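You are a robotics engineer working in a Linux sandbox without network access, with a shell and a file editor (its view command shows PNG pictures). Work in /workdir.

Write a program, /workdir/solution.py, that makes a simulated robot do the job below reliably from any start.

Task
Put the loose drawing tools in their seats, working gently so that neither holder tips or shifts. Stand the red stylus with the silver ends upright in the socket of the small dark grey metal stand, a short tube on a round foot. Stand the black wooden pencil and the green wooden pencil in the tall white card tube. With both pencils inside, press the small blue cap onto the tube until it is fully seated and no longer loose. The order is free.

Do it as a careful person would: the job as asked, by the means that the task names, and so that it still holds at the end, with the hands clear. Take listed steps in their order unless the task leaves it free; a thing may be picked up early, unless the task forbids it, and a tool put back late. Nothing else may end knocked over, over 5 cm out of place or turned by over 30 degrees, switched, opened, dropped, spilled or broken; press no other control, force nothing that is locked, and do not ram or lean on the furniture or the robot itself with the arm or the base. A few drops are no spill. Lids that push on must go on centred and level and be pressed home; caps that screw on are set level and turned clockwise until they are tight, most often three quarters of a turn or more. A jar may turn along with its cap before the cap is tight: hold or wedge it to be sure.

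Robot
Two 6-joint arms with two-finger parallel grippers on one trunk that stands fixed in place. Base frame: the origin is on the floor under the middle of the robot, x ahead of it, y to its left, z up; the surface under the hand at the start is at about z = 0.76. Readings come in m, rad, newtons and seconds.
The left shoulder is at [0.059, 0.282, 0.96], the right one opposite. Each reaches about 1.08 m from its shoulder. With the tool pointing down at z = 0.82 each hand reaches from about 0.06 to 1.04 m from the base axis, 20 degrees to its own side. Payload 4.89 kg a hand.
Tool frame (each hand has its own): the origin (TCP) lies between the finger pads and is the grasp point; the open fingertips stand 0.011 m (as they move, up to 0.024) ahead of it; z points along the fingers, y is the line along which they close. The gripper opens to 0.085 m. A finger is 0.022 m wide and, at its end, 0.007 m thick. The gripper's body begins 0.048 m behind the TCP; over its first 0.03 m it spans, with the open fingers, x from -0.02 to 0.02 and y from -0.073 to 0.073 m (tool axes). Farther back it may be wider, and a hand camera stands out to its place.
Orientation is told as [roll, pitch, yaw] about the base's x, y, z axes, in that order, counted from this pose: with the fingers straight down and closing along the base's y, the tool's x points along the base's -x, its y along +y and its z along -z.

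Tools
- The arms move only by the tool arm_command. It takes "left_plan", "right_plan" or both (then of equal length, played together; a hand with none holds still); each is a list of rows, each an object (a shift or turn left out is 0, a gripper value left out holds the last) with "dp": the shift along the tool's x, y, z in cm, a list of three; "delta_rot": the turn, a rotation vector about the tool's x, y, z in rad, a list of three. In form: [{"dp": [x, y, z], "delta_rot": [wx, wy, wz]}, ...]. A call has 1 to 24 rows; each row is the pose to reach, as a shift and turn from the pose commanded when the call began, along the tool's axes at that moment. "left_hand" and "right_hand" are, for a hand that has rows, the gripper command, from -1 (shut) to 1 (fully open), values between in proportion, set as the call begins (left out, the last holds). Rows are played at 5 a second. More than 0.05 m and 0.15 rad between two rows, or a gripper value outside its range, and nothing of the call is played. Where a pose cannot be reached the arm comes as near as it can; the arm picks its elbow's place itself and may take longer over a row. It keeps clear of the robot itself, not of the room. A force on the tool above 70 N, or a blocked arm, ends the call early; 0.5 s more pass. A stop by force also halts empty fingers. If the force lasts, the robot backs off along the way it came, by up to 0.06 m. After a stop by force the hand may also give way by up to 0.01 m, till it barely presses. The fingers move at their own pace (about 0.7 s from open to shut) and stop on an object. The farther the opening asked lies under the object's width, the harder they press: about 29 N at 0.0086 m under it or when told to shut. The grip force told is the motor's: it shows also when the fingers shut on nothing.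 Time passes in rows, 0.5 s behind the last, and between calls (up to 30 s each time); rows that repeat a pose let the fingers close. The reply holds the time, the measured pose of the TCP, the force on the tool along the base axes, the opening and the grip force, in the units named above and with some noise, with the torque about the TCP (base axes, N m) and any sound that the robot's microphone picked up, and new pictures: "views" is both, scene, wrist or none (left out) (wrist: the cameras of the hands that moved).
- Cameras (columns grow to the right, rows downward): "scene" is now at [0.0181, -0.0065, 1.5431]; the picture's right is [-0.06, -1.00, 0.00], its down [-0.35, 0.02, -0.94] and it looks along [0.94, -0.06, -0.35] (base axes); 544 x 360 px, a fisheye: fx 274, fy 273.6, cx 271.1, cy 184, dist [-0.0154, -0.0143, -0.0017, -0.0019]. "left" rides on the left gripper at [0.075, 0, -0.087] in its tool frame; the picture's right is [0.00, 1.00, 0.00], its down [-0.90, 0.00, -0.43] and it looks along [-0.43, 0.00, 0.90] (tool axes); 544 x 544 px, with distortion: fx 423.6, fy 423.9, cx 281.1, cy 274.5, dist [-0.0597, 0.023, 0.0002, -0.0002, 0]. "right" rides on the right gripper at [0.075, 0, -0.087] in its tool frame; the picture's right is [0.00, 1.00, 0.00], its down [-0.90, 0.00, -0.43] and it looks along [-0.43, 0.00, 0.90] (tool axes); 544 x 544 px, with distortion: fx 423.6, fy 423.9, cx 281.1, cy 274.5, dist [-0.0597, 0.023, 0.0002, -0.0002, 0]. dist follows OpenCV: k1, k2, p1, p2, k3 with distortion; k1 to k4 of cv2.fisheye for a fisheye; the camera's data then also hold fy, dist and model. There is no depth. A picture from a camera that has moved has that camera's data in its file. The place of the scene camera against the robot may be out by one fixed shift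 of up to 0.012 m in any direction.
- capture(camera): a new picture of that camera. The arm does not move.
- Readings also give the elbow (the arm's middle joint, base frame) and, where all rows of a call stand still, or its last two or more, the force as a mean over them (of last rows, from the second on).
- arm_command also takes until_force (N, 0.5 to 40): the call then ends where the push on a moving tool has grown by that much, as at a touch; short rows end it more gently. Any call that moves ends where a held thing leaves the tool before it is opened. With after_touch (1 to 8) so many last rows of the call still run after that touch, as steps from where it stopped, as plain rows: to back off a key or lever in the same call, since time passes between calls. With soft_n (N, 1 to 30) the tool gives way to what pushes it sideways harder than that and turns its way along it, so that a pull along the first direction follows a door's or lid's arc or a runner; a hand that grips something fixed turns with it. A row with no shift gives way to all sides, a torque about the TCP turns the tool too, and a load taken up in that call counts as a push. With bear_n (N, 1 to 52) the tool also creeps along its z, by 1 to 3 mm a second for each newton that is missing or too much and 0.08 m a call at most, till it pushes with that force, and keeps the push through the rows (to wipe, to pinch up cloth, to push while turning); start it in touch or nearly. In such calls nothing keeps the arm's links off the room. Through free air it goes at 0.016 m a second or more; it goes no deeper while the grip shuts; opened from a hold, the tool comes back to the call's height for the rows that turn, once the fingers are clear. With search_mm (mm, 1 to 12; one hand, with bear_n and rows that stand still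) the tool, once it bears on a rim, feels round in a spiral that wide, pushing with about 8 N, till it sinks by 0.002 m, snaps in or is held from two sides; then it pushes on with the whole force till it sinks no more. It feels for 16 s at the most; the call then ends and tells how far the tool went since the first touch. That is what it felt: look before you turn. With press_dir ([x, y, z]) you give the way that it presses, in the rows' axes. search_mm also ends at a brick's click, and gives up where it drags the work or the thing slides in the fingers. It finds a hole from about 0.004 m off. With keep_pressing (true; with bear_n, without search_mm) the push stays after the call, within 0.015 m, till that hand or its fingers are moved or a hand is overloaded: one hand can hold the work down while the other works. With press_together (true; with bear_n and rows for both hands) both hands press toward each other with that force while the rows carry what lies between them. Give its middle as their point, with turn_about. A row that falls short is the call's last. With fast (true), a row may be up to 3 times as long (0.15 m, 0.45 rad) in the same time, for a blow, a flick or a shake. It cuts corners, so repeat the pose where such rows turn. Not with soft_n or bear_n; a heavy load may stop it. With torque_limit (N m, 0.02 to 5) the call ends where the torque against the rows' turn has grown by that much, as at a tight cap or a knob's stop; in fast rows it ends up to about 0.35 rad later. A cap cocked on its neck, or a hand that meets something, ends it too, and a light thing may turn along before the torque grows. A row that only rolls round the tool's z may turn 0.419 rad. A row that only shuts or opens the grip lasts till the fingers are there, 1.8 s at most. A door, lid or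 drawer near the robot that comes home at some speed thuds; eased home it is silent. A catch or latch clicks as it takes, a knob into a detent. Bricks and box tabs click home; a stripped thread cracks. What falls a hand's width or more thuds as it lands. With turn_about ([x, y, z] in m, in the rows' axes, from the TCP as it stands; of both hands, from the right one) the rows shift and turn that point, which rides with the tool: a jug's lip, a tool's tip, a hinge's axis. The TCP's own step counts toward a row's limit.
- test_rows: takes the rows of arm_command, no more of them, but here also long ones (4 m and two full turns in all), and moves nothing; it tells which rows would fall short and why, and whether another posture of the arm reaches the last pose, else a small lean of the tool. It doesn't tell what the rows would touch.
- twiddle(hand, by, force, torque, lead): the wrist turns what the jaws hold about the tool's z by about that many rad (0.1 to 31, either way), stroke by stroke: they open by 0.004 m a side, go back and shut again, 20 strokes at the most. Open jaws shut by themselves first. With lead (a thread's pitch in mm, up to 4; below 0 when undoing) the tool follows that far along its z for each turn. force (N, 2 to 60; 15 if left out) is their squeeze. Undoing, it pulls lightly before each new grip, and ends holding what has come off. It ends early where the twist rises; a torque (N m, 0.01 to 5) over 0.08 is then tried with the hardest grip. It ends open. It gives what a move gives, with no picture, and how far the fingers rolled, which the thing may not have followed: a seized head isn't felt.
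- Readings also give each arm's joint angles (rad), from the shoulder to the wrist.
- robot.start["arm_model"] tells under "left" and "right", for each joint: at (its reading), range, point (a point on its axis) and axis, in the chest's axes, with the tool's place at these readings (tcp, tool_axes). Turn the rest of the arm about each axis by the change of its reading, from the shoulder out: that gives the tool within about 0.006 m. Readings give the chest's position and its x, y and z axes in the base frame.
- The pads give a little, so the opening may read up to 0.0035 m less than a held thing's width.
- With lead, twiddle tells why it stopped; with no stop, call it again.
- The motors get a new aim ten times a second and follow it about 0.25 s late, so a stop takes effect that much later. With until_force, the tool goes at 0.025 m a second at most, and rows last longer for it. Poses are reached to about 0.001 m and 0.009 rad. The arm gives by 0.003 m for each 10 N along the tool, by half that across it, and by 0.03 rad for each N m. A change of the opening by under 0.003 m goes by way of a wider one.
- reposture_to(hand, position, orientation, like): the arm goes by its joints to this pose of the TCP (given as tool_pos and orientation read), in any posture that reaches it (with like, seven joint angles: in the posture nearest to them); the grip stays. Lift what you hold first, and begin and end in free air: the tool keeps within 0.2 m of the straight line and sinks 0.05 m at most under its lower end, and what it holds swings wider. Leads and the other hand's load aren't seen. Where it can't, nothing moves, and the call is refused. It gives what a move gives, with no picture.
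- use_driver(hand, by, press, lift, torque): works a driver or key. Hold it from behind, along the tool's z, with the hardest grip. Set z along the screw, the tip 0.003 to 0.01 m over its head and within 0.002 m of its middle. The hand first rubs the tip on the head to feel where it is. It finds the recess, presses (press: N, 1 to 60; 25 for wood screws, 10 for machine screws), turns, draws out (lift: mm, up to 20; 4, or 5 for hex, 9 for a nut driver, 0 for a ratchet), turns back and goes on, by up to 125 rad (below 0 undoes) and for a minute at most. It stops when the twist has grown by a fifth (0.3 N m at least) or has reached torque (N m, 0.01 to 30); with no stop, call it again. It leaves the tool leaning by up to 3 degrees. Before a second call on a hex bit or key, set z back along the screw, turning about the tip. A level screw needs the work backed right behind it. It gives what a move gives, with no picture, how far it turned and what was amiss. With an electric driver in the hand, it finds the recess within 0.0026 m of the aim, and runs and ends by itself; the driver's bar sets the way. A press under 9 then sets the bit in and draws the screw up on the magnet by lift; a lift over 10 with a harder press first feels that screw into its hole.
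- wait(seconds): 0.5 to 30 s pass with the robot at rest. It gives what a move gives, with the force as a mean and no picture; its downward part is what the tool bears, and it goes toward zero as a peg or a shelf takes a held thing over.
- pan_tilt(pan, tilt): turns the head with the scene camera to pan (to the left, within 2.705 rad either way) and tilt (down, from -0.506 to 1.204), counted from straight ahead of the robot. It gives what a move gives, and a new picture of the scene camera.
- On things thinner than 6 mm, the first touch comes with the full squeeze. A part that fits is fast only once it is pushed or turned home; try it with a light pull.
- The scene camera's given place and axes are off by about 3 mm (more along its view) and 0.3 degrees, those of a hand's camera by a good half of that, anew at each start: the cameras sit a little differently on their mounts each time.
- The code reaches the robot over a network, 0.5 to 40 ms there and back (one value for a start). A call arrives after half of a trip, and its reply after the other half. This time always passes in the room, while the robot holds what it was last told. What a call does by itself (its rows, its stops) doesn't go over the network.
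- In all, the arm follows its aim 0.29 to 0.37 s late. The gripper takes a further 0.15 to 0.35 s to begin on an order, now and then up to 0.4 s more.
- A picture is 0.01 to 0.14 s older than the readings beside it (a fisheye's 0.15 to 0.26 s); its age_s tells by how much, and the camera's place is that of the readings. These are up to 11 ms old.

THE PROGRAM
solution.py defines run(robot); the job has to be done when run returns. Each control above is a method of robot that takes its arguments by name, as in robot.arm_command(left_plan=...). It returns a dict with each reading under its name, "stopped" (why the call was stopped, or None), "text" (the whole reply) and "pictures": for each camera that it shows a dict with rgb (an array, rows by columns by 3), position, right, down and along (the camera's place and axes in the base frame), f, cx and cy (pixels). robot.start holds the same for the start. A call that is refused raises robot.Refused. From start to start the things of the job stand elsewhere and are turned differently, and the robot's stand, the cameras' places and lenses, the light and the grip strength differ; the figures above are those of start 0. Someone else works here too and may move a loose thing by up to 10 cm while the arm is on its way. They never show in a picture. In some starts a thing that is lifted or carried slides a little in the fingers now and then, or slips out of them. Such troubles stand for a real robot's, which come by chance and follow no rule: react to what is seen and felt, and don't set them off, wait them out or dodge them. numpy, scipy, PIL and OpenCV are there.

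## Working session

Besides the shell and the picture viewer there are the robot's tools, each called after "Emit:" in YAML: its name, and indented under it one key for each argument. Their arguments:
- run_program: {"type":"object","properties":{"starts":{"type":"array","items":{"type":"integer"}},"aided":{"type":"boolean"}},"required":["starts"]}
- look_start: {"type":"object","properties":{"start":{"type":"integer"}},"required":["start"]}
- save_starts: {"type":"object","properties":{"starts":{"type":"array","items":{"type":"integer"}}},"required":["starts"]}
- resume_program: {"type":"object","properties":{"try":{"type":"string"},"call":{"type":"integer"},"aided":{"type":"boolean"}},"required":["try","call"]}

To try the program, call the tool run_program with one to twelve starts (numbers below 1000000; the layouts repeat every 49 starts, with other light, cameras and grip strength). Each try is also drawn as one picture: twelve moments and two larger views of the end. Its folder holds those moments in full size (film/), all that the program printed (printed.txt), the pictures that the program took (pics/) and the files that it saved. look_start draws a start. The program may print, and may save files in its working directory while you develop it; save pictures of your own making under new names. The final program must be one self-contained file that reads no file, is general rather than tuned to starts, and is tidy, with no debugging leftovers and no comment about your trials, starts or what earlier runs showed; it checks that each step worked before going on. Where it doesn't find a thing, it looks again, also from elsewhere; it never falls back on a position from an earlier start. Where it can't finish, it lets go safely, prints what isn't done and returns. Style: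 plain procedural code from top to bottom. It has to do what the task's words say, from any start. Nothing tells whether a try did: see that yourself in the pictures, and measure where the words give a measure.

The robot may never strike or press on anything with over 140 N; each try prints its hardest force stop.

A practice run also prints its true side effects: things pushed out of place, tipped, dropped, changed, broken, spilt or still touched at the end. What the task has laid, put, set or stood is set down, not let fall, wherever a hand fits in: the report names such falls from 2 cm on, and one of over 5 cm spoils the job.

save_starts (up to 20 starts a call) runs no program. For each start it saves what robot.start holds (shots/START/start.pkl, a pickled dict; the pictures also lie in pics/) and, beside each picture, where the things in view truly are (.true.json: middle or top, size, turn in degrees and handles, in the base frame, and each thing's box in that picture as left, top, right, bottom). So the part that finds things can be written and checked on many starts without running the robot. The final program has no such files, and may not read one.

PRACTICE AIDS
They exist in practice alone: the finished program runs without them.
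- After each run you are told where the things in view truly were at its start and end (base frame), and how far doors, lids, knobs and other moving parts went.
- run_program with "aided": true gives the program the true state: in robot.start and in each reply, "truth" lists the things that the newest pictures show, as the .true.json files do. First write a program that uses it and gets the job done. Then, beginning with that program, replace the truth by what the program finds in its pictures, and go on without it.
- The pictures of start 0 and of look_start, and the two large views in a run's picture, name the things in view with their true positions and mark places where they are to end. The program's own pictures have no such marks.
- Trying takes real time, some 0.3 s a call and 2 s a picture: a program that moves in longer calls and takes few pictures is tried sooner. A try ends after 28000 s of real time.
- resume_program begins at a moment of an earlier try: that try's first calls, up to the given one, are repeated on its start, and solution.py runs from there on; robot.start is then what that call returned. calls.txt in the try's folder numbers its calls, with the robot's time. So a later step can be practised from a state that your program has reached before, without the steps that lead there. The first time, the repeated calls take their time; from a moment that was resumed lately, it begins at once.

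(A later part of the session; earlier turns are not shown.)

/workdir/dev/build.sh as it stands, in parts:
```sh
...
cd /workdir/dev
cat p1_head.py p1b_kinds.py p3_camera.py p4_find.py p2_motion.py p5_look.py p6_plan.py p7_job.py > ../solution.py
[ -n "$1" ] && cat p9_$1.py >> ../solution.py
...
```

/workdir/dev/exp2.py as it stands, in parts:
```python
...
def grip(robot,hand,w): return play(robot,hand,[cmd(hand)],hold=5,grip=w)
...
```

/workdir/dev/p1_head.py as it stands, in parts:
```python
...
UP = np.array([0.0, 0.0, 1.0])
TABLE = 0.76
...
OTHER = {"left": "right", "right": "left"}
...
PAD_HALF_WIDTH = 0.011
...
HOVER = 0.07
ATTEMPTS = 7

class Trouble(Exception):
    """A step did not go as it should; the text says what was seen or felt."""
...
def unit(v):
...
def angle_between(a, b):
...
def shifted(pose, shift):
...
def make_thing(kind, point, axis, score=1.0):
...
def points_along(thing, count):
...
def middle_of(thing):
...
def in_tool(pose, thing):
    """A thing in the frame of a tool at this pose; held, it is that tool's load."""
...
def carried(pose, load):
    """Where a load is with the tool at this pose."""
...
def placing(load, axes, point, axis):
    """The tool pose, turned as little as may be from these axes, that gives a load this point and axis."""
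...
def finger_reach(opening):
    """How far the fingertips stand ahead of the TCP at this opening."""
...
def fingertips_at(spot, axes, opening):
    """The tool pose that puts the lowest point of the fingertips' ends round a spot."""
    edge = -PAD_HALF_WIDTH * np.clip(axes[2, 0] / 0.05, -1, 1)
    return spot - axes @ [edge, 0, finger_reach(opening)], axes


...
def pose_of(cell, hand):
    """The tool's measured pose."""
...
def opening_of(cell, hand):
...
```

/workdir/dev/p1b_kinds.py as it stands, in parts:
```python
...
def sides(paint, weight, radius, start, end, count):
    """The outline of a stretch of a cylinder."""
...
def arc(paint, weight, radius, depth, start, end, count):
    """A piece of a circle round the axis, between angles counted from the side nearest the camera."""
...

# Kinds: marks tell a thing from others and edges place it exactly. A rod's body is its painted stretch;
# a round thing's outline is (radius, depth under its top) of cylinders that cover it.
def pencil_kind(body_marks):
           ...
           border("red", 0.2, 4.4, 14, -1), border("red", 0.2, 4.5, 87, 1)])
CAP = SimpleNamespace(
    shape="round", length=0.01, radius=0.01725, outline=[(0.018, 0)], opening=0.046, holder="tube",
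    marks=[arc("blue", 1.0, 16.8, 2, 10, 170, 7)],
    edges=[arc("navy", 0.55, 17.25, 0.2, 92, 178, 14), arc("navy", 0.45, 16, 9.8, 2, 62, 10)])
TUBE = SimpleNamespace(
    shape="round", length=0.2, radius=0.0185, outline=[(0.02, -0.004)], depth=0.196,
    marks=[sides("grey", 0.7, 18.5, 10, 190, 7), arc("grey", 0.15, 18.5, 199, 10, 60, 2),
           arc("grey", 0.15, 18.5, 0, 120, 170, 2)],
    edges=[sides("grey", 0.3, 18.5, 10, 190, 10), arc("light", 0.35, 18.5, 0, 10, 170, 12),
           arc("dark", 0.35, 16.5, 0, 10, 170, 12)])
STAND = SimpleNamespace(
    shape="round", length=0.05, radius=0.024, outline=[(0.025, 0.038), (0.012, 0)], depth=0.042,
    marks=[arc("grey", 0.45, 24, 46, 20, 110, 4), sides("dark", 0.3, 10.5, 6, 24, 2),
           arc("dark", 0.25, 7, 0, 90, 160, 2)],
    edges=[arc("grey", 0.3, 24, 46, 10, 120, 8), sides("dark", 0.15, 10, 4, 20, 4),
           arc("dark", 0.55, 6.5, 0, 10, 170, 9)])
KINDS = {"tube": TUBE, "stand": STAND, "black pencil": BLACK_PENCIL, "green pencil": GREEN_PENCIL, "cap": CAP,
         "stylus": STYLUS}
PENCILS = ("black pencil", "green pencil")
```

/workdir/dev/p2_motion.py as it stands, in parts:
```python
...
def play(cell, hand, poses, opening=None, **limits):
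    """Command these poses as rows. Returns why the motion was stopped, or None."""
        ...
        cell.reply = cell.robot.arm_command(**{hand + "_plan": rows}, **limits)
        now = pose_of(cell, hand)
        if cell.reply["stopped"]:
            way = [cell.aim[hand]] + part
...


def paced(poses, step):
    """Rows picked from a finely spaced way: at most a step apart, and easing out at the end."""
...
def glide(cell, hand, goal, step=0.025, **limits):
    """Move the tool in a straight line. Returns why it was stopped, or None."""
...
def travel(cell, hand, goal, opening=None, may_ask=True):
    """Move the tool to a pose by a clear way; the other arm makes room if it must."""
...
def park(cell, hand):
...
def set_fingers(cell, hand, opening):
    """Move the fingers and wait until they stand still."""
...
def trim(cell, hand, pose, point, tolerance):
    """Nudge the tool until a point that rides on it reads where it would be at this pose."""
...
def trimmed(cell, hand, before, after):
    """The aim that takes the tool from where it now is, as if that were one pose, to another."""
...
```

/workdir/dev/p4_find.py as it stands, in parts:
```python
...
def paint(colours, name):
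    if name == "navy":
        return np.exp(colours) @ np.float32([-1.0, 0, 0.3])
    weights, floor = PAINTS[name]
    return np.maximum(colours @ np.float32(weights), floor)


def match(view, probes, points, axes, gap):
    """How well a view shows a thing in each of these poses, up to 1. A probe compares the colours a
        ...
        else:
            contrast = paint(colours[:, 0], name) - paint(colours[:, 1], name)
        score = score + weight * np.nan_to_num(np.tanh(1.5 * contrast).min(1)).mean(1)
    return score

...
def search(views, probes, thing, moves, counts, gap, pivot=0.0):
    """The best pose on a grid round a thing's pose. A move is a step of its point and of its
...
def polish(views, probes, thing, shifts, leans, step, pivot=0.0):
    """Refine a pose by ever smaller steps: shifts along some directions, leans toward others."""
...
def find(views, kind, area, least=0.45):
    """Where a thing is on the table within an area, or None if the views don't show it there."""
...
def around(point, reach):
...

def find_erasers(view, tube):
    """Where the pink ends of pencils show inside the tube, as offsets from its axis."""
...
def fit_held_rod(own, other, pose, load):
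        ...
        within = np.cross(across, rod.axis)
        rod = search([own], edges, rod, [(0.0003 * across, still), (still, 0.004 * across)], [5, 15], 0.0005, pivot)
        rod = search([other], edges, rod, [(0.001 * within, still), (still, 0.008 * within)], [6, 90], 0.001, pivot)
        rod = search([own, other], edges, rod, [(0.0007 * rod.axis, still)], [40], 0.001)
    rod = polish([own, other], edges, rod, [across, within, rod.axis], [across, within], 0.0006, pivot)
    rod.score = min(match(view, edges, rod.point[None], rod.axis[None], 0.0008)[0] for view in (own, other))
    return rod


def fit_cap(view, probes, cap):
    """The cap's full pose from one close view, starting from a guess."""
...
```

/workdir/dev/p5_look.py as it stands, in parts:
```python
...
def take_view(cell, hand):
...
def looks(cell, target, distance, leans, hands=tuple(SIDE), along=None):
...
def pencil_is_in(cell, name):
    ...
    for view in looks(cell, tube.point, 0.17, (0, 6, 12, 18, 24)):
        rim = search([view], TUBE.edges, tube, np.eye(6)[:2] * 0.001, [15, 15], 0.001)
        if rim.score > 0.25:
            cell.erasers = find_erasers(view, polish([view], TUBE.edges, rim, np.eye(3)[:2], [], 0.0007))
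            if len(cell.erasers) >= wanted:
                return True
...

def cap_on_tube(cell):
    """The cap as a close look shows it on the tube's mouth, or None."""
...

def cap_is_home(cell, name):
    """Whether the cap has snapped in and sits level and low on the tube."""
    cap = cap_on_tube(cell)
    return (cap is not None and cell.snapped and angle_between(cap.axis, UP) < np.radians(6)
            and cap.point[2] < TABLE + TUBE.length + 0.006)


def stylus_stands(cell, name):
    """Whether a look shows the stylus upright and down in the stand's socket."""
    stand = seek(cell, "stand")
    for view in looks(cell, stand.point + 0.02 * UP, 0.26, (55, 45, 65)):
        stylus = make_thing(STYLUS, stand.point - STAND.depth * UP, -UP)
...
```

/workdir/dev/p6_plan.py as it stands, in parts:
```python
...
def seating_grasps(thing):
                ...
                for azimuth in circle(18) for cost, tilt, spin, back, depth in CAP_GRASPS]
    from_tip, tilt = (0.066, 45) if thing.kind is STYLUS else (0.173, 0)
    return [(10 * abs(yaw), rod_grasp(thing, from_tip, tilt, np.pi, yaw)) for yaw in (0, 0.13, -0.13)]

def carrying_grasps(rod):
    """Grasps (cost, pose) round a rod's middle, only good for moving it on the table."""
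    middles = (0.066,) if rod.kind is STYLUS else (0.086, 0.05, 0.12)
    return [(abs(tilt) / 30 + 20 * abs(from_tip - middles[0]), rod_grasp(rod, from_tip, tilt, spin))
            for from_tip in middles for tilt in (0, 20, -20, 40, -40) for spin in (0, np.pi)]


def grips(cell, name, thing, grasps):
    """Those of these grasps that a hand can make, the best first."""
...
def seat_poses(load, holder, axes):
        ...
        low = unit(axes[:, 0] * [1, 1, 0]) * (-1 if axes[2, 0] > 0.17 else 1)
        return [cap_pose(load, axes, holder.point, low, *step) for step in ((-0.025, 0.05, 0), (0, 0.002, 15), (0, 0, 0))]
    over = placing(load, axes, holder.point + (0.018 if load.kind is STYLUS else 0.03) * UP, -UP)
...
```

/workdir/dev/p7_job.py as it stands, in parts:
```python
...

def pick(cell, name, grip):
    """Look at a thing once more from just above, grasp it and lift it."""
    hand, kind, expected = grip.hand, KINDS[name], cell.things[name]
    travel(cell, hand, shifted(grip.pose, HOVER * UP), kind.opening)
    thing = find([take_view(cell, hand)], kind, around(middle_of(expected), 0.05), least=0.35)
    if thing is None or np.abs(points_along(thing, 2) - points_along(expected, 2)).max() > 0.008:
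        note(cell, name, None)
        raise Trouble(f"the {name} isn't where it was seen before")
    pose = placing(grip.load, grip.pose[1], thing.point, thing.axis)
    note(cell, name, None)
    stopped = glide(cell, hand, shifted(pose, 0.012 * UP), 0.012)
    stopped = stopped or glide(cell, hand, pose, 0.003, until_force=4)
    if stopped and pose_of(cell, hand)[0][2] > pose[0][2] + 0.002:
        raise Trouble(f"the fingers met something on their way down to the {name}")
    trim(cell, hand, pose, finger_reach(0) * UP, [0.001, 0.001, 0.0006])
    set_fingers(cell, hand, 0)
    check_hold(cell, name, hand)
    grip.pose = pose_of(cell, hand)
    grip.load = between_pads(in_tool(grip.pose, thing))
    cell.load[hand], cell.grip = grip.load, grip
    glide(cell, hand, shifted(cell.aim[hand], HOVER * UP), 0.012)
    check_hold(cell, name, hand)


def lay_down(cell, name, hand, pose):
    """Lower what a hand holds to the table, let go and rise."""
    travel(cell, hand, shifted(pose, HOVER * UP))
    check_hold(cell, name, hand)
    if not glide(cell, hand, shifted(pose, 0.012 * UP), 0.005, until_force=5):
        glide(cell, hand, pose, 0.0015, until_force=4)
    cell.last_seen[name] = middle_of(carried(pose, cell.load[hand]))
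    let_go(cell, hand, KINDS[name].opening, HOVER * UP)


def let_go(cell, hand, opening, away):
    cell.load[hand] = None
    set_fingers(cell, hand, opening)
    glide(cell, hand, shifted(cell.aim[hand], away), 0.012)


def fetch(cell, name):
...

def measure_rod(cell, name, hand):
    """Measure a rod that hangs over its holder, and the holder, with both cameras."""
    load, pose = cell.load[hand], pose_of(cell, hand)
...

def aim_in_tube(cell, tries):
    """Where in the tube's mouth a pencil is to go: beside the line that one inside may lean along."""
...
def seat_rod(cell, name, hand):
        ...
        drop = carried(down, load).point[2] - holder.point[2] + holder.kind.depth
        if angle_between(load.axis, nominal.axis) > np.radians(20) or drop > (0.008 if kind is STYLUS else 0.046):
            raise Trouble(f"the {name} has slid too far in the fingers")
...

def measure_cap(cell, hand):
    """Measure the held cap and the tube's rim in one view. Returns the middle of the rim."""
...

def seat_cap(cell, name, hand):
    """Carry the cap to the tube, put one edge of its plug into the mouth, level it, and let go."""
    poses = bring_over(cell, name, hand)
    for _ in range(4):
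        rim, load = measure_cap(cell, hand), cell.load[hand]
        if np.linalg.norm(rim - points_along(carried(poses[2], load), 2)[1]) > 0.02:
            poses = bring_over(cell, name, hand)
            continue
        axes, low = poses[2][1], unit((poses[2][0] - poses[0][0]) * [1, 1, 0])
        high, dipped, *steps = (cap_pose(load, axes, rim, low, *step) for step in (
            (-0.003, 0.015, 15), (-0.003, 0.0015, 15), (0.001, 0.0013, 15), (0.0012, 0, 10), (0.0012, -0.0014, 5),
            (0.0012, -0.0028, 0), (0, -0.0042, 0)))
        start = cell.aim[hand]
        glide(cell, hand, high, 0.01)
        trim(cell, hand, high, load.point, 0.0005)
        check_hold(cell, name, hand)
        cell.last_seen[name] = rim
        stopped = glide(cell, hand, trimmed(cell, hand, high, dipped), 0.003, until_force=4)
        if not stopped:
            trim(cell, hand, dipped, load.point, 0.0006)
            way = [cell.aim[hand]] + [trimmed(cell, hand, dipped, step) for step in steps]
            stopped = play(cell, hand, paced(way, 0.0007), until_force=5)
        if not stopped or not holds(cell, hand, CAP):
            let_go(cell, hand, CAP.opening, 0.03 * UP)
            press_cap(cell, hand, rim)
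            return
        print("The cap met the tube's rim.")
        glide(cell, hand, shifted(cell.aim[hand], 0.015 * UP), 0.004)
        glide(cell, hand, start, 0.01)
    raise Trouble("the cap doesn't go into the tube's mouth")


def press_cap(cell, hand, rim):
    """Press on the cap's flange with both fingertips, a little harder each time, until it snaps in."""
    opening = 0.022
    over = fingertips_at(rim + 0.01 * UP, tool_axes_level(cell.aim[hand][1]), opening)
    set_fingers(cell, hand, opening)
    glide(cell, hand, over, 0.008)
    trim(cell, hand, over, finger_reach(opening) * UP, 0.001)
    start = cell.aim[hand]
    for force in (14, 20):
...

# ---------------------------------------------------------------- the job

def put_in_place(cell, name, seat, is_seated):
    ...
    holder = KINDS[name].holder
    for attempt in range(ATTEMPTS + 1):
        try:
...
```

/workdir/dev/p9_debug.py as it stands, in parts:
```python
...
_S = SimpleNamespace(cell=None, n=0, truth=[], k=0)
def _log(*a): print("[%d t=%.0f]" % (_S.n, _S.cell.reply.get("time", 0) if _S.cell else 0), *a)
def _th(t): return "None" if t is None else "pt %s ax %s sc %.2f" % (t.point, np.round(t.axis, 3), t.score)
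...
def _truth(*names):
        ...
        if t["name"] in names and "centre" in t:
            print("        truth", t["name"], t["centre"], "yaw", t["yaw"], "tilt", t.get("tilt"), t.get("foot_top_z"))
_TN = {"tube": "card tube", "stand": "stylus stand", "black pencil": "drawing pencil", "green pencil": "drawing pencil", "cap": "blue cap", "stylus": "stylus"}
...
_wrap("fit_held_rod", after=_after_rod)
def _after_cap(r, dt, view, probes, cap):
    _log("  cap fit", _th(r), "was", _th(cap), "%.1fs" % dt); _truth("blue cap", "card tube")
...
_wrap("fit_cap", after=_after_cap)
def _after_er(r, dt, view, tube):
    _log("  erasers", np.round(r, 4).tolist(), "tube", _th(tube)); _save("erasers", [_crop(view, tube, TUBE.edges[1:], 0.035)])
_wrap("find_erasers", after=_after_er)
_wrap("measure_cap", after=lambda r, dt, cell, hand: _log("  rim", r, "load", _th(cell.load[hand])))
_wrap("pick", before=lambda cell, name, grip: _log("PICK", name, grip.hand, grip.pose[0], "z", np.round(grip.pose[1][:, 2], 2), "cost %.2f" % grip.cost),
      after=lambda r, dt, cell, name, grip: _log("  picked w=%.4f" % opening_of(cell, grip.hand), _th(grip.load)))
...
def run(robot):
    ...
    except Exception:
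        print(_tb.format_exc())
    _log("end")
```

```bash
cd /workdir && cat > dev/ed.py <<'EOF'
def sub(p,old,new,count=1):
    p='/workdir/dev/'+p; s=open(p).read()
    assert old in s,(p,old)
    open(p,'w').write(s.replace(old,new,count))
def between(p,a,b,new):
    p='/workdir/dev/'+p; s=open(p).read(); i=s.index(a); j=s.index(b,i) if b else len(s)
    open(p,'w').write(s[:i]+new+s[j:])
EOF
cd dev && python3 - <<'EOF'
from ed import *
K='p1b_kinds.py'
between(K,"CAP = SimpleNamespace(","KINDS = ",'''CAP = SimpleNamespace(
    shape="round", length=0.01, radius=0.01725, outline=[(0.018, 0)], opening=0.046, holder="tube",
    marks=[arc("blue", 1.0, 16.8, 2, 10, 170, 7)],
    edges=[arc("sharp", 0.35, 17.25, 0.1, 92, 178, 14), arc("sharp", 0.35, 16, 9.9, 2, 70, 12),
           arc("sharp", 0.3, 14.1, 0, 92, 178, 12)])
TUBE = SimpleNamespace(
    shape="round", length=0.2, radius=0.0185, outline=[(0.02, -0.004)], depth=0.196,
    marks=[sides("grey", 0.7, 18.5, 10, 190, 7), arc("grey", 0.15, 18.5, 199, 10, 60, 2),
           arc("grey", 0.15, 18.5, 0, 120, 170, 2)],
    edges=[arc("dark", 0.35, 16.5, 0, 10, 170, 12), arc("light", 0.35, 18.5, 0, 10, 170, 12),
           sides("grey", 0.3, 18.5, 10, 190, 10)])
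STAND = SimpleNamespace(
    shape="round", length=0.05, radius=0.024, outline=[(0.025, 0.038), (0.012, 0)], depth=0.042,
    marks=[arc("grey", 0.45, 24, 46, 20, 110, 4), sides("dark", 0.3, 10.5, 6, 24, 2),
           arc("dark", 0.25, 7, 0, 90, 160, 2)],
    edges=[arc("dark", 0.55, 6.5, 0, 10, 170, 9), sides("dark", 0.15, 10, 4, 20, 4),
           arc("grey", 0.3, 24, 46, 10, 120, 8)])
''')
sub(K,"# Kinds: marks tell a thing from others and edges place it exactly. A rod's body is its painted stretch;\n# a round thing's outline is (radius, depth under its top) of cylinders that cover it.",
"# Kinds: marks tell a thing from others and edges place it exactly; a holder's first two edges are at its\n# mouth. A rod's body is its painted stretch; a round thing's outline is (radius, depth under its top)\n# of cylinders that cover it.")
F='p4_find.py'
sub(F,'''    if name == "navy":
        return np.exp(colours) @ np.float32([-1.0, 0, 0.3])
''','')
sub(F,'''        else:
            contrast = paint(colours[:, 0]''','''        elif name == "sharp":
            contrast = np.linalg.norm(np.diff(np.exp(colours), axis=1)[:, 0] * np.float32([2, 1.1, 0.45]), axis=-1)
        else:
            contrast = paint(colours[:, 0]''')
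sub(F,"def find_erasers(",'''def fit_mouth(view, holder):
    """A holder's place as told by its mouth alone."""
    probes = holder.kind.edges[:2]
    holder = search([view], probes, holder, np.eye(6)[:2] * 0.001, [15, 15], 0.001)
    return polish([view], probes, holder, np.eye(3)[:2], [], 0.0007)


def find_erasers(''')
sub(F,"[5, 15], 0.0005, pivot)","[5, 35], 0.0005, pivot)")
sub(F,'''    rod = polish([own, other], edges, rod, [across, within, rod.axis], [across, within], 0.0006, pivot)
    rod.score = min(match(view, edges, rod.point[None], rod.axis[None], 0.0008)[0] for view in (own, other))
    return rod
''','''    return polish([own, other], edges, rod, [across, within, rod.axis], [across, within], 0.0006, pivot)
''')
between(F,"def fit_cap(",None,'''def fit_held_cap(own, other, pose, load):
    """The held cap's pose from its own hand's view and a view from the side."""
    cap, across, still = carried(pose, load), pose[1][:, 1], np.zeros(3)
    within = np.cross(across, cap.axis)
    moves = [(0.0008 * within, still), (0.0008 * cap.axis, still), (0.0008 * across, still), (still, 0.05 * within)]
    cap = search([own, other], CAP.edges, cap, moves, [8, 6, 3, 9], 0.0007)
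    return polish([own, other], CAP.edges, cap, np.eye(3), [within, across], 0.0005)
''')
sub('p1_head.py',"edge = -PAD_HALF_WIDTH * np.clip(axes[2, 0] / 0.05, -1, 1)","edge = -PAD_HALF_WIDTH * np.round(np.clip(axes[2, 0] / 0.2, -1, 1))")
M='p2_motion.py'
sub(M,'''        now = pose_of(cell, hand)
        if cell.reply["stopped"]:''','''        cell.snapped |= "snap" in str(cell.reply.get("heard"))
        now = pose_of(cell, hand)
        if cell.reply["stopped"]:''')
L='p5_look.py'
sub(L,'''        rim = search([view], TUBE.edges, tube, np.eye(6)[:2] * 0.001, [15, 15], 0.001)
        if rim.score > 0.25:
            cell.erasers = find_erasers(view, polish([view], TUBE.edges, rim, np.eye(3)[:2], [], 0.0007))
''','''        rim = fit_mouth(view, tube)
        if rim.score > 0.2:
            cell.erasers = find_erasers(view, rim)
''')
between(L,"def cap_on_tube(","def stylus_stands(",'''def cap_is_home(cell, name):
    """Whether the cap was heard to snap in and a look shows it on the tube."""
    tube = seek(cell, "tube")
    for view in looks(cell, tube.point, 0.2, (30, 40, 20, 50)):
        cap = make_thing(CAP, tube.point + 0.002 * UP, UP)
        if search([view], CAP.marks, cap, np.eye(6)[:2] * 0.001, [8, 8], 0.003).score > 0.45:
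            return cell.snapped
    return False


''')
P='p6_plan.py'
sub(P,"else (0.173, 0)","else (0.167, 0)")
between(P,"def carrying_grasps(","def grips(",'''def carrying_grasps(rod):
    """Grasps (cost, pose) anywhere along a rod, only good for moving it on the table."""
    return [(abs(tilt) / 30 + 4 * abs(share - 0.5) + 4 * abs(yaw), rod_grasp(rod, share * rod.kind.length, tilt, spin, yaw))
            for share, tilt, spin, yaw in product((0.52, 0.33, 0.68, 0.17, 0.9), (0, 20, -20, 40, -40, 55, -55),
                                                  (0, np.pi), (0, 0.45, -0.45))]


''')
sub(P,"((-0.025, 0.05, 0), (0, 0.002, 15), (0, 0, 0))","((-0.025, 0.05, 0), (0, 0.004, 25), (0, 0, 0))")
J='p7_job.py'
between(J,"def pick(","def lay_down(",'''def pick(cell, name, grip):
    """Look at a thing once more from just above, feel for the table beside it, grasp it and lift it."""
    hand, kind, expected = grip.hand, KINDS[name], cell.things[name]
    travel(cell, hand, shifted(grip.pose, HOVER * UP), kind.opening)
    thing = find([take_view(cell, hand)], kind, around(middle_of(expected), 0.05), least=0.35)
    note(cell, name, None)
    if thing is None or np.abs(points_along(thing, 2) - points_along(expected, 2)).max() > 0.008:
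        raise Trouble(f"the {name} isn't where it was seen before")
    pose = placing(grip.load, grip.pose[1], thing.point, thing.axis)
    over = shifted(pose, 0.012 * UP)
    glide(cell, hand, over, 0.012)
    trim(cell, hand, over, finger_reach(0) * UP, [0.001, 0.001, 0.003])
    touch_table(cell, hand)
    if kind is CAP:
        glide(cell, hand, shifted(cell.aim[hand], (pose[0] - pose_of(cell, hand)[0]) * UP), 0.003)
        trim(cell, hand, pose, finger_reach(0) * UP, [0.0015, 0.0015, 0.0006])
    set_fingers(cell, hand, 0)
    check_hold(cell, name, hand)
    grip.pose = pose_of(cell, hand)
    grip.load = between_pads(in_tool(grip.pose, thing))
    cell.load[hand], cell.grip = grip.load, grip
    glide(cell, hand, shifted(cell.aim[hand], HOVER * UP), 0.012)
    check_hold(cell, name, hand)


def fingertip_height(cell, hand):
    place, axes = pose_of(cell, hand)
    return place[2] + finger_reach(opening_of(cell, hand)) * axes[2, 2] - PAD_HALF_WIDTH * abs(axes[2, 0])


def touch_table(cell, hand):
    """Lower the fingertips gently to the table, and correct the arm's height by where they meet it."""
    stopped = glide(cell, hand, shifted(cell.aim[hand], (TABLE - 0.007 - fingertip_height(cell, hand)) * UP), 0.0012,
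                    until_force=3)
    error = TABLE - fingertip_height(cell, hand)
    if not stopped or abs(error) > 0.0048:
        raise Trouble(f"the fingertips came to rest {-1000 * error:.0f} mm over the table")
    cell.mounts[hand] = cell.mounts[hand] + error * np.array([0, 0, 1, 0, 0, 0, 0, 0, 1])
    cell.aim[hand] = shifted(cell.aim[hand], error * UP)


''')
between(J,"def measure_rod(","def aim_in_tube(",'''def measure(cell, name, hand):
    """Measure a load that hangs over its holder, and the holder, with both cameras. Where both show
    the holder's mouth, the other hand's view is shifted to agree on it."""
    load, pose = cell.load[hand], pose_of(cell, hand)
    kind, target = load.kind, carried(pose, load).point + (-0.025 if load.kind is CAP else load.kind.length / 4) * UP
    for view in looks(cell, target, max(0.15 + 0.85 * kind.length, 0.22), (55, 45, 65), [OTHER[hand]], pose[1][:, 1]):
        check_hold(cell, name, hand)
        own, holder = take_view(cell, hand), see_holder(cell, kind.holder, view)
        if holder is None:
            continue
        mouth = fit_mouth(own, holder)
        if mouth.score > 0.2:
            view.place = view.place + mouth.point - fit_mouth(view, holder).point
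            note(cell, kind.holder, mouth)
        held = (fit_held_cap if kind is CAP else fit_held_rod)(own, view, pose, load)
        if held.score > 0.22:
            cell.load[hand] = in_tool(pose, held)
            return
    note(cell, kind.holder, None)
    raise Trouble(f"no view from the side shows both the {name} and its holder")


''')
sub(J,"measure_rod(cell, name, hand)\n        load, holder","measure(cell, name, hand)\n        load, holder")
sub(J,"else 0.046)","else 0.047)")
between(J,"def measure_cap(","# ---------------------------------------------------------------- the job",'''def seat_cap(cell, name, hand):
    """Put the cap into the tube's mouth and press it home; if it is left cocked, take it up again."""
    nominal = cell.load[hand]
    for _ in range(6):
        poses = bring_over(cell, name, hand)
        measure(cell, name, hand)
        rim = cell.things["tube"].point
        if angle_between(cell.load[hand].axis, nominal.axis) > np.radians(15):
            raise Trouble("the cap has turned too far in the fingers")
        if np.linalg.norm(rim - points_along(carried(poses[2], cell.load[hand]), 2)[1]) > 0.02:
            continue
        park(cell, OTHER[hand])
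        if not insert_cap(cell, hand, rim, poses[2][1], unit((poses[2][0] - poses[0][0]) * [1, 1, 0])):
            print("The cap met the tube's rim.")
            continue
        axes = placing(nominal, poses[2][1], rim, UP)[1]
        height = press_cap(cell, hand, rim, axes)
        if cell.snapped or height < 0.0055:
            glide(cell, hand, shifted(cell.aim[hand], 0.05 * UP))
            return
        print("The cap sits cocked on the tube.")
        set_fingers(cell, hand, CAP.opening)
        glide(cell, hand, placing(nominal, axes, rim + (height - 0.001) * UP, UP), 0.003, until_force=3)
        set_fingers(cell, hand, 0)
        cell.load[hand] = nominal
        glide(cell, hand, shifted(cell.aim[hand], 0.03 * UP), 0.003)
    raise Trouble("the cap doesn't go into the tube's mouth")


def insert_cap(cell, hand, rim, axes, low):
    """Dip one edge of the cap's plug into the tube, draw it to the wall, level it and let go.
    Returns False, with the cap still held, if the edge didn't get in."""
    load = cell.load[hand]
    high, dipped, *steps = (cap_pose(load, axes, rim, low, *step) for step in (
        (-0.0035, 0.016, 25), (-0.0035, 0.0033, 25), (0.0012, 0.0033, 25), (0.0012, 0.0006, 15), (0.0012, -0.0015, 7),
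        (0.0012, -0.0032, 0), (0, -0.0037, 0)))
    glide(cell, hand, high, 0.008)
    trim(cell, hand, high, load.point, 0.0007)
    check_hold(cell, "cap", hand)
    cell.last_seen["cap"] = rim
    if glide(cell, hand, trimmed(cell, hand, high, dipped), 0.002, until_force=3) and holds(cell, hand, CAP):
        glide(cell, hand, shifted(cell.aim[hand], 0.03 * UP), 0.004)
        return False
    trim(cell, hand, dipped, load.point, 0.0008)
    play(cell, hand, paced([cell.aim[hand]] + [trimmed(cell, hand, dipped, step) for step in steps], 0.0012), until_force=3)
    let_go(cell, hand, CAP.opening, 0.02 * UP)
    return True


def press_cap(cell, hand, rim, axes):
    """Feel with both fingertips how high the cap stands over the rim, and return that. If it has sunk
    in, press on it, a little harder each time, until it snaps."""
    opening, cell.snapped = 0.022, False
    over = fingertips_at(rim + 0.018 * UP, axes, opening)
    set_fingers(cell, hand, opening)
    glide(cell, hand, over, 0.008)
    trim(cell, hand, over, finger_reach(opening) * UP, 0.001)
    start = cell.aim[hand]
    glide(cell, hand, shifted(start, -0.022 * UP), 0.001, until_force=3)
    height = fingertip_height(cell, hand) - rim[2]
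    for force in (14, 19, 24) if height < 0.0055 else ():
        if not cell.snapped:
            glide(cell, hand, shifted(start, -0.027 * UP), 0.0008, until_force=force)
    glide(cell, hand, start, 0.004)
    return height


''')
D='p9_debug.py'
sub(D,'''def _log(*a): print("[%d t=%.0f]" % (_S.n, _S.cell.reply.get("time", 0) if _S.cell else 0), *a)''',
'''_print = print
def _file(*a, name="log.txt"):
    with open(name, "a") as f: _print(*a, file=f)
def print(*a): _print(*[str(x)[:150] for x in a]); _file(*a)
def _log(*a): _file("[%d t=%.0f]" % (_S.n, _S.cell.reply.get("time", 0) if _S.cell else 0), *a)''')
sub(D,'            print("        truth"','            _file("        truth"')
sub(D,"print(_tb.format_exc())","_print(_tb.format_exc()); _file(_tb.format_exc())")
between(D,"def _after_cap(","def _after_er(",'''def _after_cap(r, dt, own, other, pose, load):
    l = in_tool(pose, r)
    _log("  held cap", _th(r), "| load", l.point, np.round(l.axis, 3), "was", load.point, np.round(load.axis, 3), "%.1fs" % dt); _truth("blue cap", "card tube")
    _save("cap", [_crop(v, r, CAP.edges, 0.035) for v in (own, other)])
_wrap("fit_held_cap", after=_after_cap)
_wrap("fit_mouth", after=lambda r, dt, view, holder: _log("  mouth", view.hand, _th(r)))
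_wrap("touch_table", before=lambda cell, hand: setattr(_S, "z", cell.mounts[hand][8]),
      after=lambda r, dt, cell, hand: _log("  touch", hand, "z shift %.4f -> %.4f" % (_S.z, cell.mounts[hand][8]), "eye %.4f" % cell.mounts[hand][2]))
_wrap("press_cap", after=lambda r, dt, cell, hand, rim, axes: _log("  pressed: height %.4f" % r, cell.snapped))
def _after_play(r, dt, cell, hand, poses, opening=None, **k):
    p, a = pose_of(cell, hand); q, b = cell.aim[hand]
    _file(_S.n, hand, len(poses), "pos", p, "err", np.round(1000 * (p - q), 1), "rot %.3f" % Rotation.from_matrix(b.T @ a).magnitude(),
          "F", cell.reply[hand + "_force"], "w", opening_of(cell, hand), "STOP" if r else "", _tb.extract_stack()[-3].name, name="moves.txt")
_wrap("play", after=_after_play)
''')
between(D,'_wrap("measure_cap"','_wrap("pick"','')
sub(D,'_crop(view, tube, TUBE.edges[1:], 0.035)','_crop(view, tube, TUBE.edges[:2], 0.035)')
sub('p7_job.py','for attempt in range(ATTEMPTS + 1):','for attempt in range(ATTEMPTS + 1):')
EOF
sed -i 's/^ATTEMPTS = 7/ATTEMPTS = 4/' p1_head.py; ./build.sh debug
```

```text
1439 ../solution.py
```

Emit:
run_program:
  starts: [1,2,4,5]
  aided: true

```text
start 1: the program ran to its end; ended at 472 s after 187 calls; force stops 0; side effects: none; picture: runs/013_start1/film.png
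truly, at the start (base frame, m): stylus middle [0.733, -0.081, 0.765], turned -105.0 degrees; stylus stand top [0.965, 0.13, 0.768], turned 4.0 degrees; drawing pencil middle [0.875, 0.205, 0.764], turned -64.0 degrees; pencil tube top [0.544, -0.41, 0.764], turned -89.0 degrees; drawing pencil middle [0.643, 0.226, 0.764], turned 79.0 degrees; card tube middle [0.544, -0.41, 0.86], turned -89.0 degrees; blue cap middle [0.62, -0.25, 0.765], turned -90.0 degrees
truly, at the end (base frame, m): stylus middle [0.969, 0.132, 0.829], turned 14.0 degrees; stylus stand top [0.965, 0.13, 0.768], turned 3.0 degrees; pencil tube top [0.57, -0.417, 0.764], turned -78.0 degrees; card tube middle [0.57, -0.417, 0.86], turned -78.0 degrees; blue cap middle [0.57, -0.417, 0.957], turned -108.0 degrees
truly, parts that move: trackpad slides from 0 (shut) to 1 (open) mm: -0 at the start, -0 to -0 on the way, -0 at the end; laptop lid turns from 0 (shut) to 105 (open) degrees: 95.7 at the start, 95.7 to 95.7 on the way, 95.7 at the end; left ctrl key slides from 0 (shut) to 1 (open) mm: -0 at the start, -0 to -0 on the way, -0 at the end; fn key slides from 0 (shut) to 1 (open) mm: -0 at the start, -0 to -0 on the way, -0 at the end; left shift key slides from 0 (shut) to 1 (open) mm: -0 at the start, -0 to -0 on the way, -0 at the end; left alt key slides from 0 (shut) to 1 (open) mm: -0 at the start, -0 to -0 on the way, -0 at the end; caps lock key slides from 0 (shut) to 1 (open) mm: -0 at the start, -0 to -0 on the way, -0 at the end; letter z key slides from 0 (shut) to 1 (open) mm: -0 at the start, -0 to -0 on the way, -0 at the end
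Trouble with the green pencil: the fingers stand 0.0 mm apart: they don't hold the green pencil.
The cap sits cocked on the tube.
All four things are seated.

start 2: the program ran to its end; ended at 421 s after 168 calls; force stops 0; side effects: none; picture: runs/013_start2/film.png
truly, at the start (base frame, m): stylus middle [0.689, -0.01, 0.765], turned 121.0 degrees; stylus stand top [0.955, 0.178, 0.768], turned -13.0 degrees; drawing pencil middle [0.607, 0.202, 0.764], turned -106.0 degrees; pencil tube top [0.923, -0.105, 0.764], turned -67.0 degrees; drawing pencil middle [0.775, 0.237, 0.764], turned -65.0 degrees; card tube middle [0.923, -0.105, 0.86], turned -67.0 degrees; blue cap middle [0.67, -0.25, 0.765], turned -90.0 degrees
truly, at the end (base frame, m): stylus middle [0.959, 0.181, 0.829], turned 27.0 degrees; stylus stand top [0.955, 0.178, 0.768], turned -13.0 degrees; pencil tube top [0.923, -0.105, 0.764], turned -68.0 degrees; card tube middle [0.923, -0.105, 0.86], turned -68.0 degrees
truly, parts that move: trackpad slides from 0 (shut) to 1 (open) mm: -0 at the start, -0 to -0 on the way, -0 at the end; right alt key slides from 0 (shut) to 1 (open) mm: -0 at the start, -0 to -0 on the way, -0 at the end; menu key slides from 0 (shut) to 1 (open) mm: -0 at the start, -0 to -0 on the way, -0 at the end; space bar slides from 0 (shut) to 1 (open) mm: -0 at the start, -0 to -0 on the way, -0 at the end; right ctrl key slides from 0 (shut) to 1 (open) mm: -0 at the start, -0 to -0 on the way, -0 at the end; left arrow key slides from 0 (shut) to 1 (open) mm: -0 at the start, -0 to -0 on the way, -0 at the end; down arrow key slides from 0 (shut) to 1 (open) mm: -0 at the start, -0 to -0 on the way, -0 at the end; left alt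 key slides from 0 (shut) to 1 (open) mm: -0 at the start, -0 to -0 on the way, -0 at the end
The green pencil met something on its way in.
Trouble with the green pencil: the green pencil has slid too far in the fingers.
All four things are seated.

start 4: the program ran to its end; ended at 647 s after 275 calls; force stops 0; side effects: none; picture: runs/013_start4/film.png
truly, at the start (base frame, m): stylus middle [0.938, -0.016, 0.765], turned 39.0 degrees; stylus stand top [0.863, 0.227, 0.768], turned -37.0 degrees; drawing pencil middle [0.645, 0.397, 0.764], turned -92.0 degrees; pencil tube top [0.651, -0.416, 0.764], turned -175.0 degrees; drawing pencil middle [0.761, 0.447, 0.764], turned -39.0 degrees; card tube middle [0.651, -0.416, 0.86], turned -175.0 degrees; blue cap middle [0.62, -0.25, 0.765], turned -90.0 degrees
truly, at the end (base frame, m): stylus middle [0.864, 0.229, 0.829], turned 25.0 degrees; stylus stand top [0.863, 0.227, 0.768], turned -37.0 degrees; pencil tube top [0.645, -0.428, 0.764], turned -173.0 degrees; card tube middle [0.645, -0.428, 0.86], turned -173.0 degrees; blue cap middle [0.645, -0.428, 0.958], turned -110.0 degrees
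truly, parts that move: trackpad slides from 0 (shut) to 1 (open) mm: -0 at the start, -0 to -0 on the way, -0 at the end; laptop lid turns from 0 (shut) to 105 (open) degrees: 95.7 at the start, 95.7 to 95.7 on the way, 95.7 at the end; left alt key slides from 0 (shut) to 1 (open) mm: -0 at the start, -0 to -0 on the way, -0 at the end; space bar slides from 0 (shut) to 1 (open) mm: -0 at the start, -0 to -0 on the way, -0 at the end; letter c key slides from 0 (shut) to 1 (open) mm: -0 at the start, -0 to -0 on the way, -0 at the end; letter x key slides from 0 (shut) to 1 (open) mm: -0 at the start, -0 to -0 on the way, -0 at the end; letter v key slides from 0 (shut) to 1 (open) mm: -0 at the start, -0 to -0 on the way, -0 at the end; letter z key slides from 0 (shut) to 1 (open) mm: -0 at the start, -0 to -0 on the way, -0 at the end
Trouble with the cap: the cap is nowhere to be seen on the desk.
Trouble with the cap: the cap is nowhere to be seen on the desk.
Trouble with the cap: the cap is nowhere to be seen on the desk.
Not seated: cap.

start 5: the program ran to its end; ended at 557 s after 221 calls; force stops 0; side effects: none; picture: runs/013_start5/film.png
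truly, at the start (base frame, m): stylus middle [0.821, 0.287, 0.765], turned -52.0 degrees; stylus stand top [0.935, -0.063, 0.768], turned -110.0 degrees; drawing pencil middle [0.892, 0.094, 0.764], turned -19.0 degrees; pencil tube top [0.986, -0.273, 0.764], turned -39.0 degrees; drawing pencil middle [0.819, 0.5, 0.764], turned 120.0 degrees; card tube middle [0.986, -0.273, 0.86], turned -39.0 degrees; blue cap middle [0.67, -0.25, 0.765], turned -90.0 degrees
truly, at the end (base frame, m): stylus middle [0.939, -0.061, 0.829], turned 45.0 degrees; stylus stand top [0.935, -0.063, 0.768], turned -110.0 degrees; pencil tube top [0.986, -0.273, 0.764], turned -39.0 degrees; card tube middle [0.986, -0.273, 0.86], turned -39.0 degrees
truly, parts that move: trackpad slides from 0 (shut) to 1 (open) mm: -0 at the start, -0 to -0 on the way, -0 at the end; enter key slides from 0 (shut) to 1 (open) mm: -0 at the start, -0 to -0 on the way, -0 at the end; quote key slides from 0 (shut) to 1 (open) mm: -0 at the start, -0 to -0 on the way, -0 at the end; comma key slides from 0 (shut) to 1 (open) mm: -0 at the start, -0 to -0 on the way, -0 at the end; backslash key slides from 0 (shut) to 1 (open) mm: -0 at the start, -0 to -0 on the way, -0 at the end; semicolon key slides from 0 (shut) to 1 (open) mm: -0 at the start, -0 to -0 on the way, -0 at the end; right shift key slides from 0 (shut) to 1 (open) mm: -0 at the start, -0 to -0 on the way, -0 at the end; slash key slides from 0 (shut) to 1 (open) mm: -0 at the start, -0 to -0 on the way, -0 at the end
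Trouble with the black pencil: the left arm was stopped on its way: stopped in row 18 (left hand): the held thing left the tool; the commanded pose is
Trouble with the green pencil: the fingers stand 0.1 mm apart: they don't hold the green pencil.
Trouble with the cap: no view from the side shows both the cap and its holder.
Trouble with the cap: no view from the side shows both the cap and its holder.
Trouble with the cap: no view from the side shows both the cap and its holder.
Trouble with the cap: the right arm was stopped on its way: stopped in row 17 (right hand): the held thing left the tool; the commanded pose is now th
Not seated: cap.
```

```bash
cd /workdir; ls; ls runs | tail -20; wc -l dev/p*.py; cat dev/L.sh
```

```text
__pycache__
cache
dev
last.sh
mont.py
pics
runs
shots
solution.py
start0
summ.py
viz
010_start11
010_start12
010_start2
010_start3
010_start4
010_start5
010_start6
010_start7
010_start9
011_start8
012_start0
012_start1
012_start2
012_start3
012_start4
012_start5
013_start1
013_start2
013_start4
013_start5
  232 dev/p1_head.py
   71 dev/p1b_kinds.py
    8 dev/p1b_tmp.py
  195 dev/p2_motion.py
  113 dev/p3_camera.py
  137 dev/p4_find.py
  153 dev/p5_look.py
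  146 dev/p6_plan.py
  286 dev/p7_job.py
  106 dev/p9_debug.py
 1447 total
#!/bin/bash
# L.sh run [from-pattern] [lines]
f=/workdir/runs/$1/log.txt; [ -f $f ] || f=/workdir/runs/$1/printed.txt
sed -e 's/stopped in row \([0-9]*\) ([a-z]* hand): the force on the tool changed by as much as was asked; the commanded pose now lies on the row.s line, as far along as the tool got/touch row \1/' -e 's/ \+/ /g' -e 's/ax \[0. 0. 1.\] //' $f | grep -v " park \|truth stylus \[1\.1" | awk -v p="${2:-.}" -v n=${3:-60} '$0~p{f=1} f&&c++<n'
```

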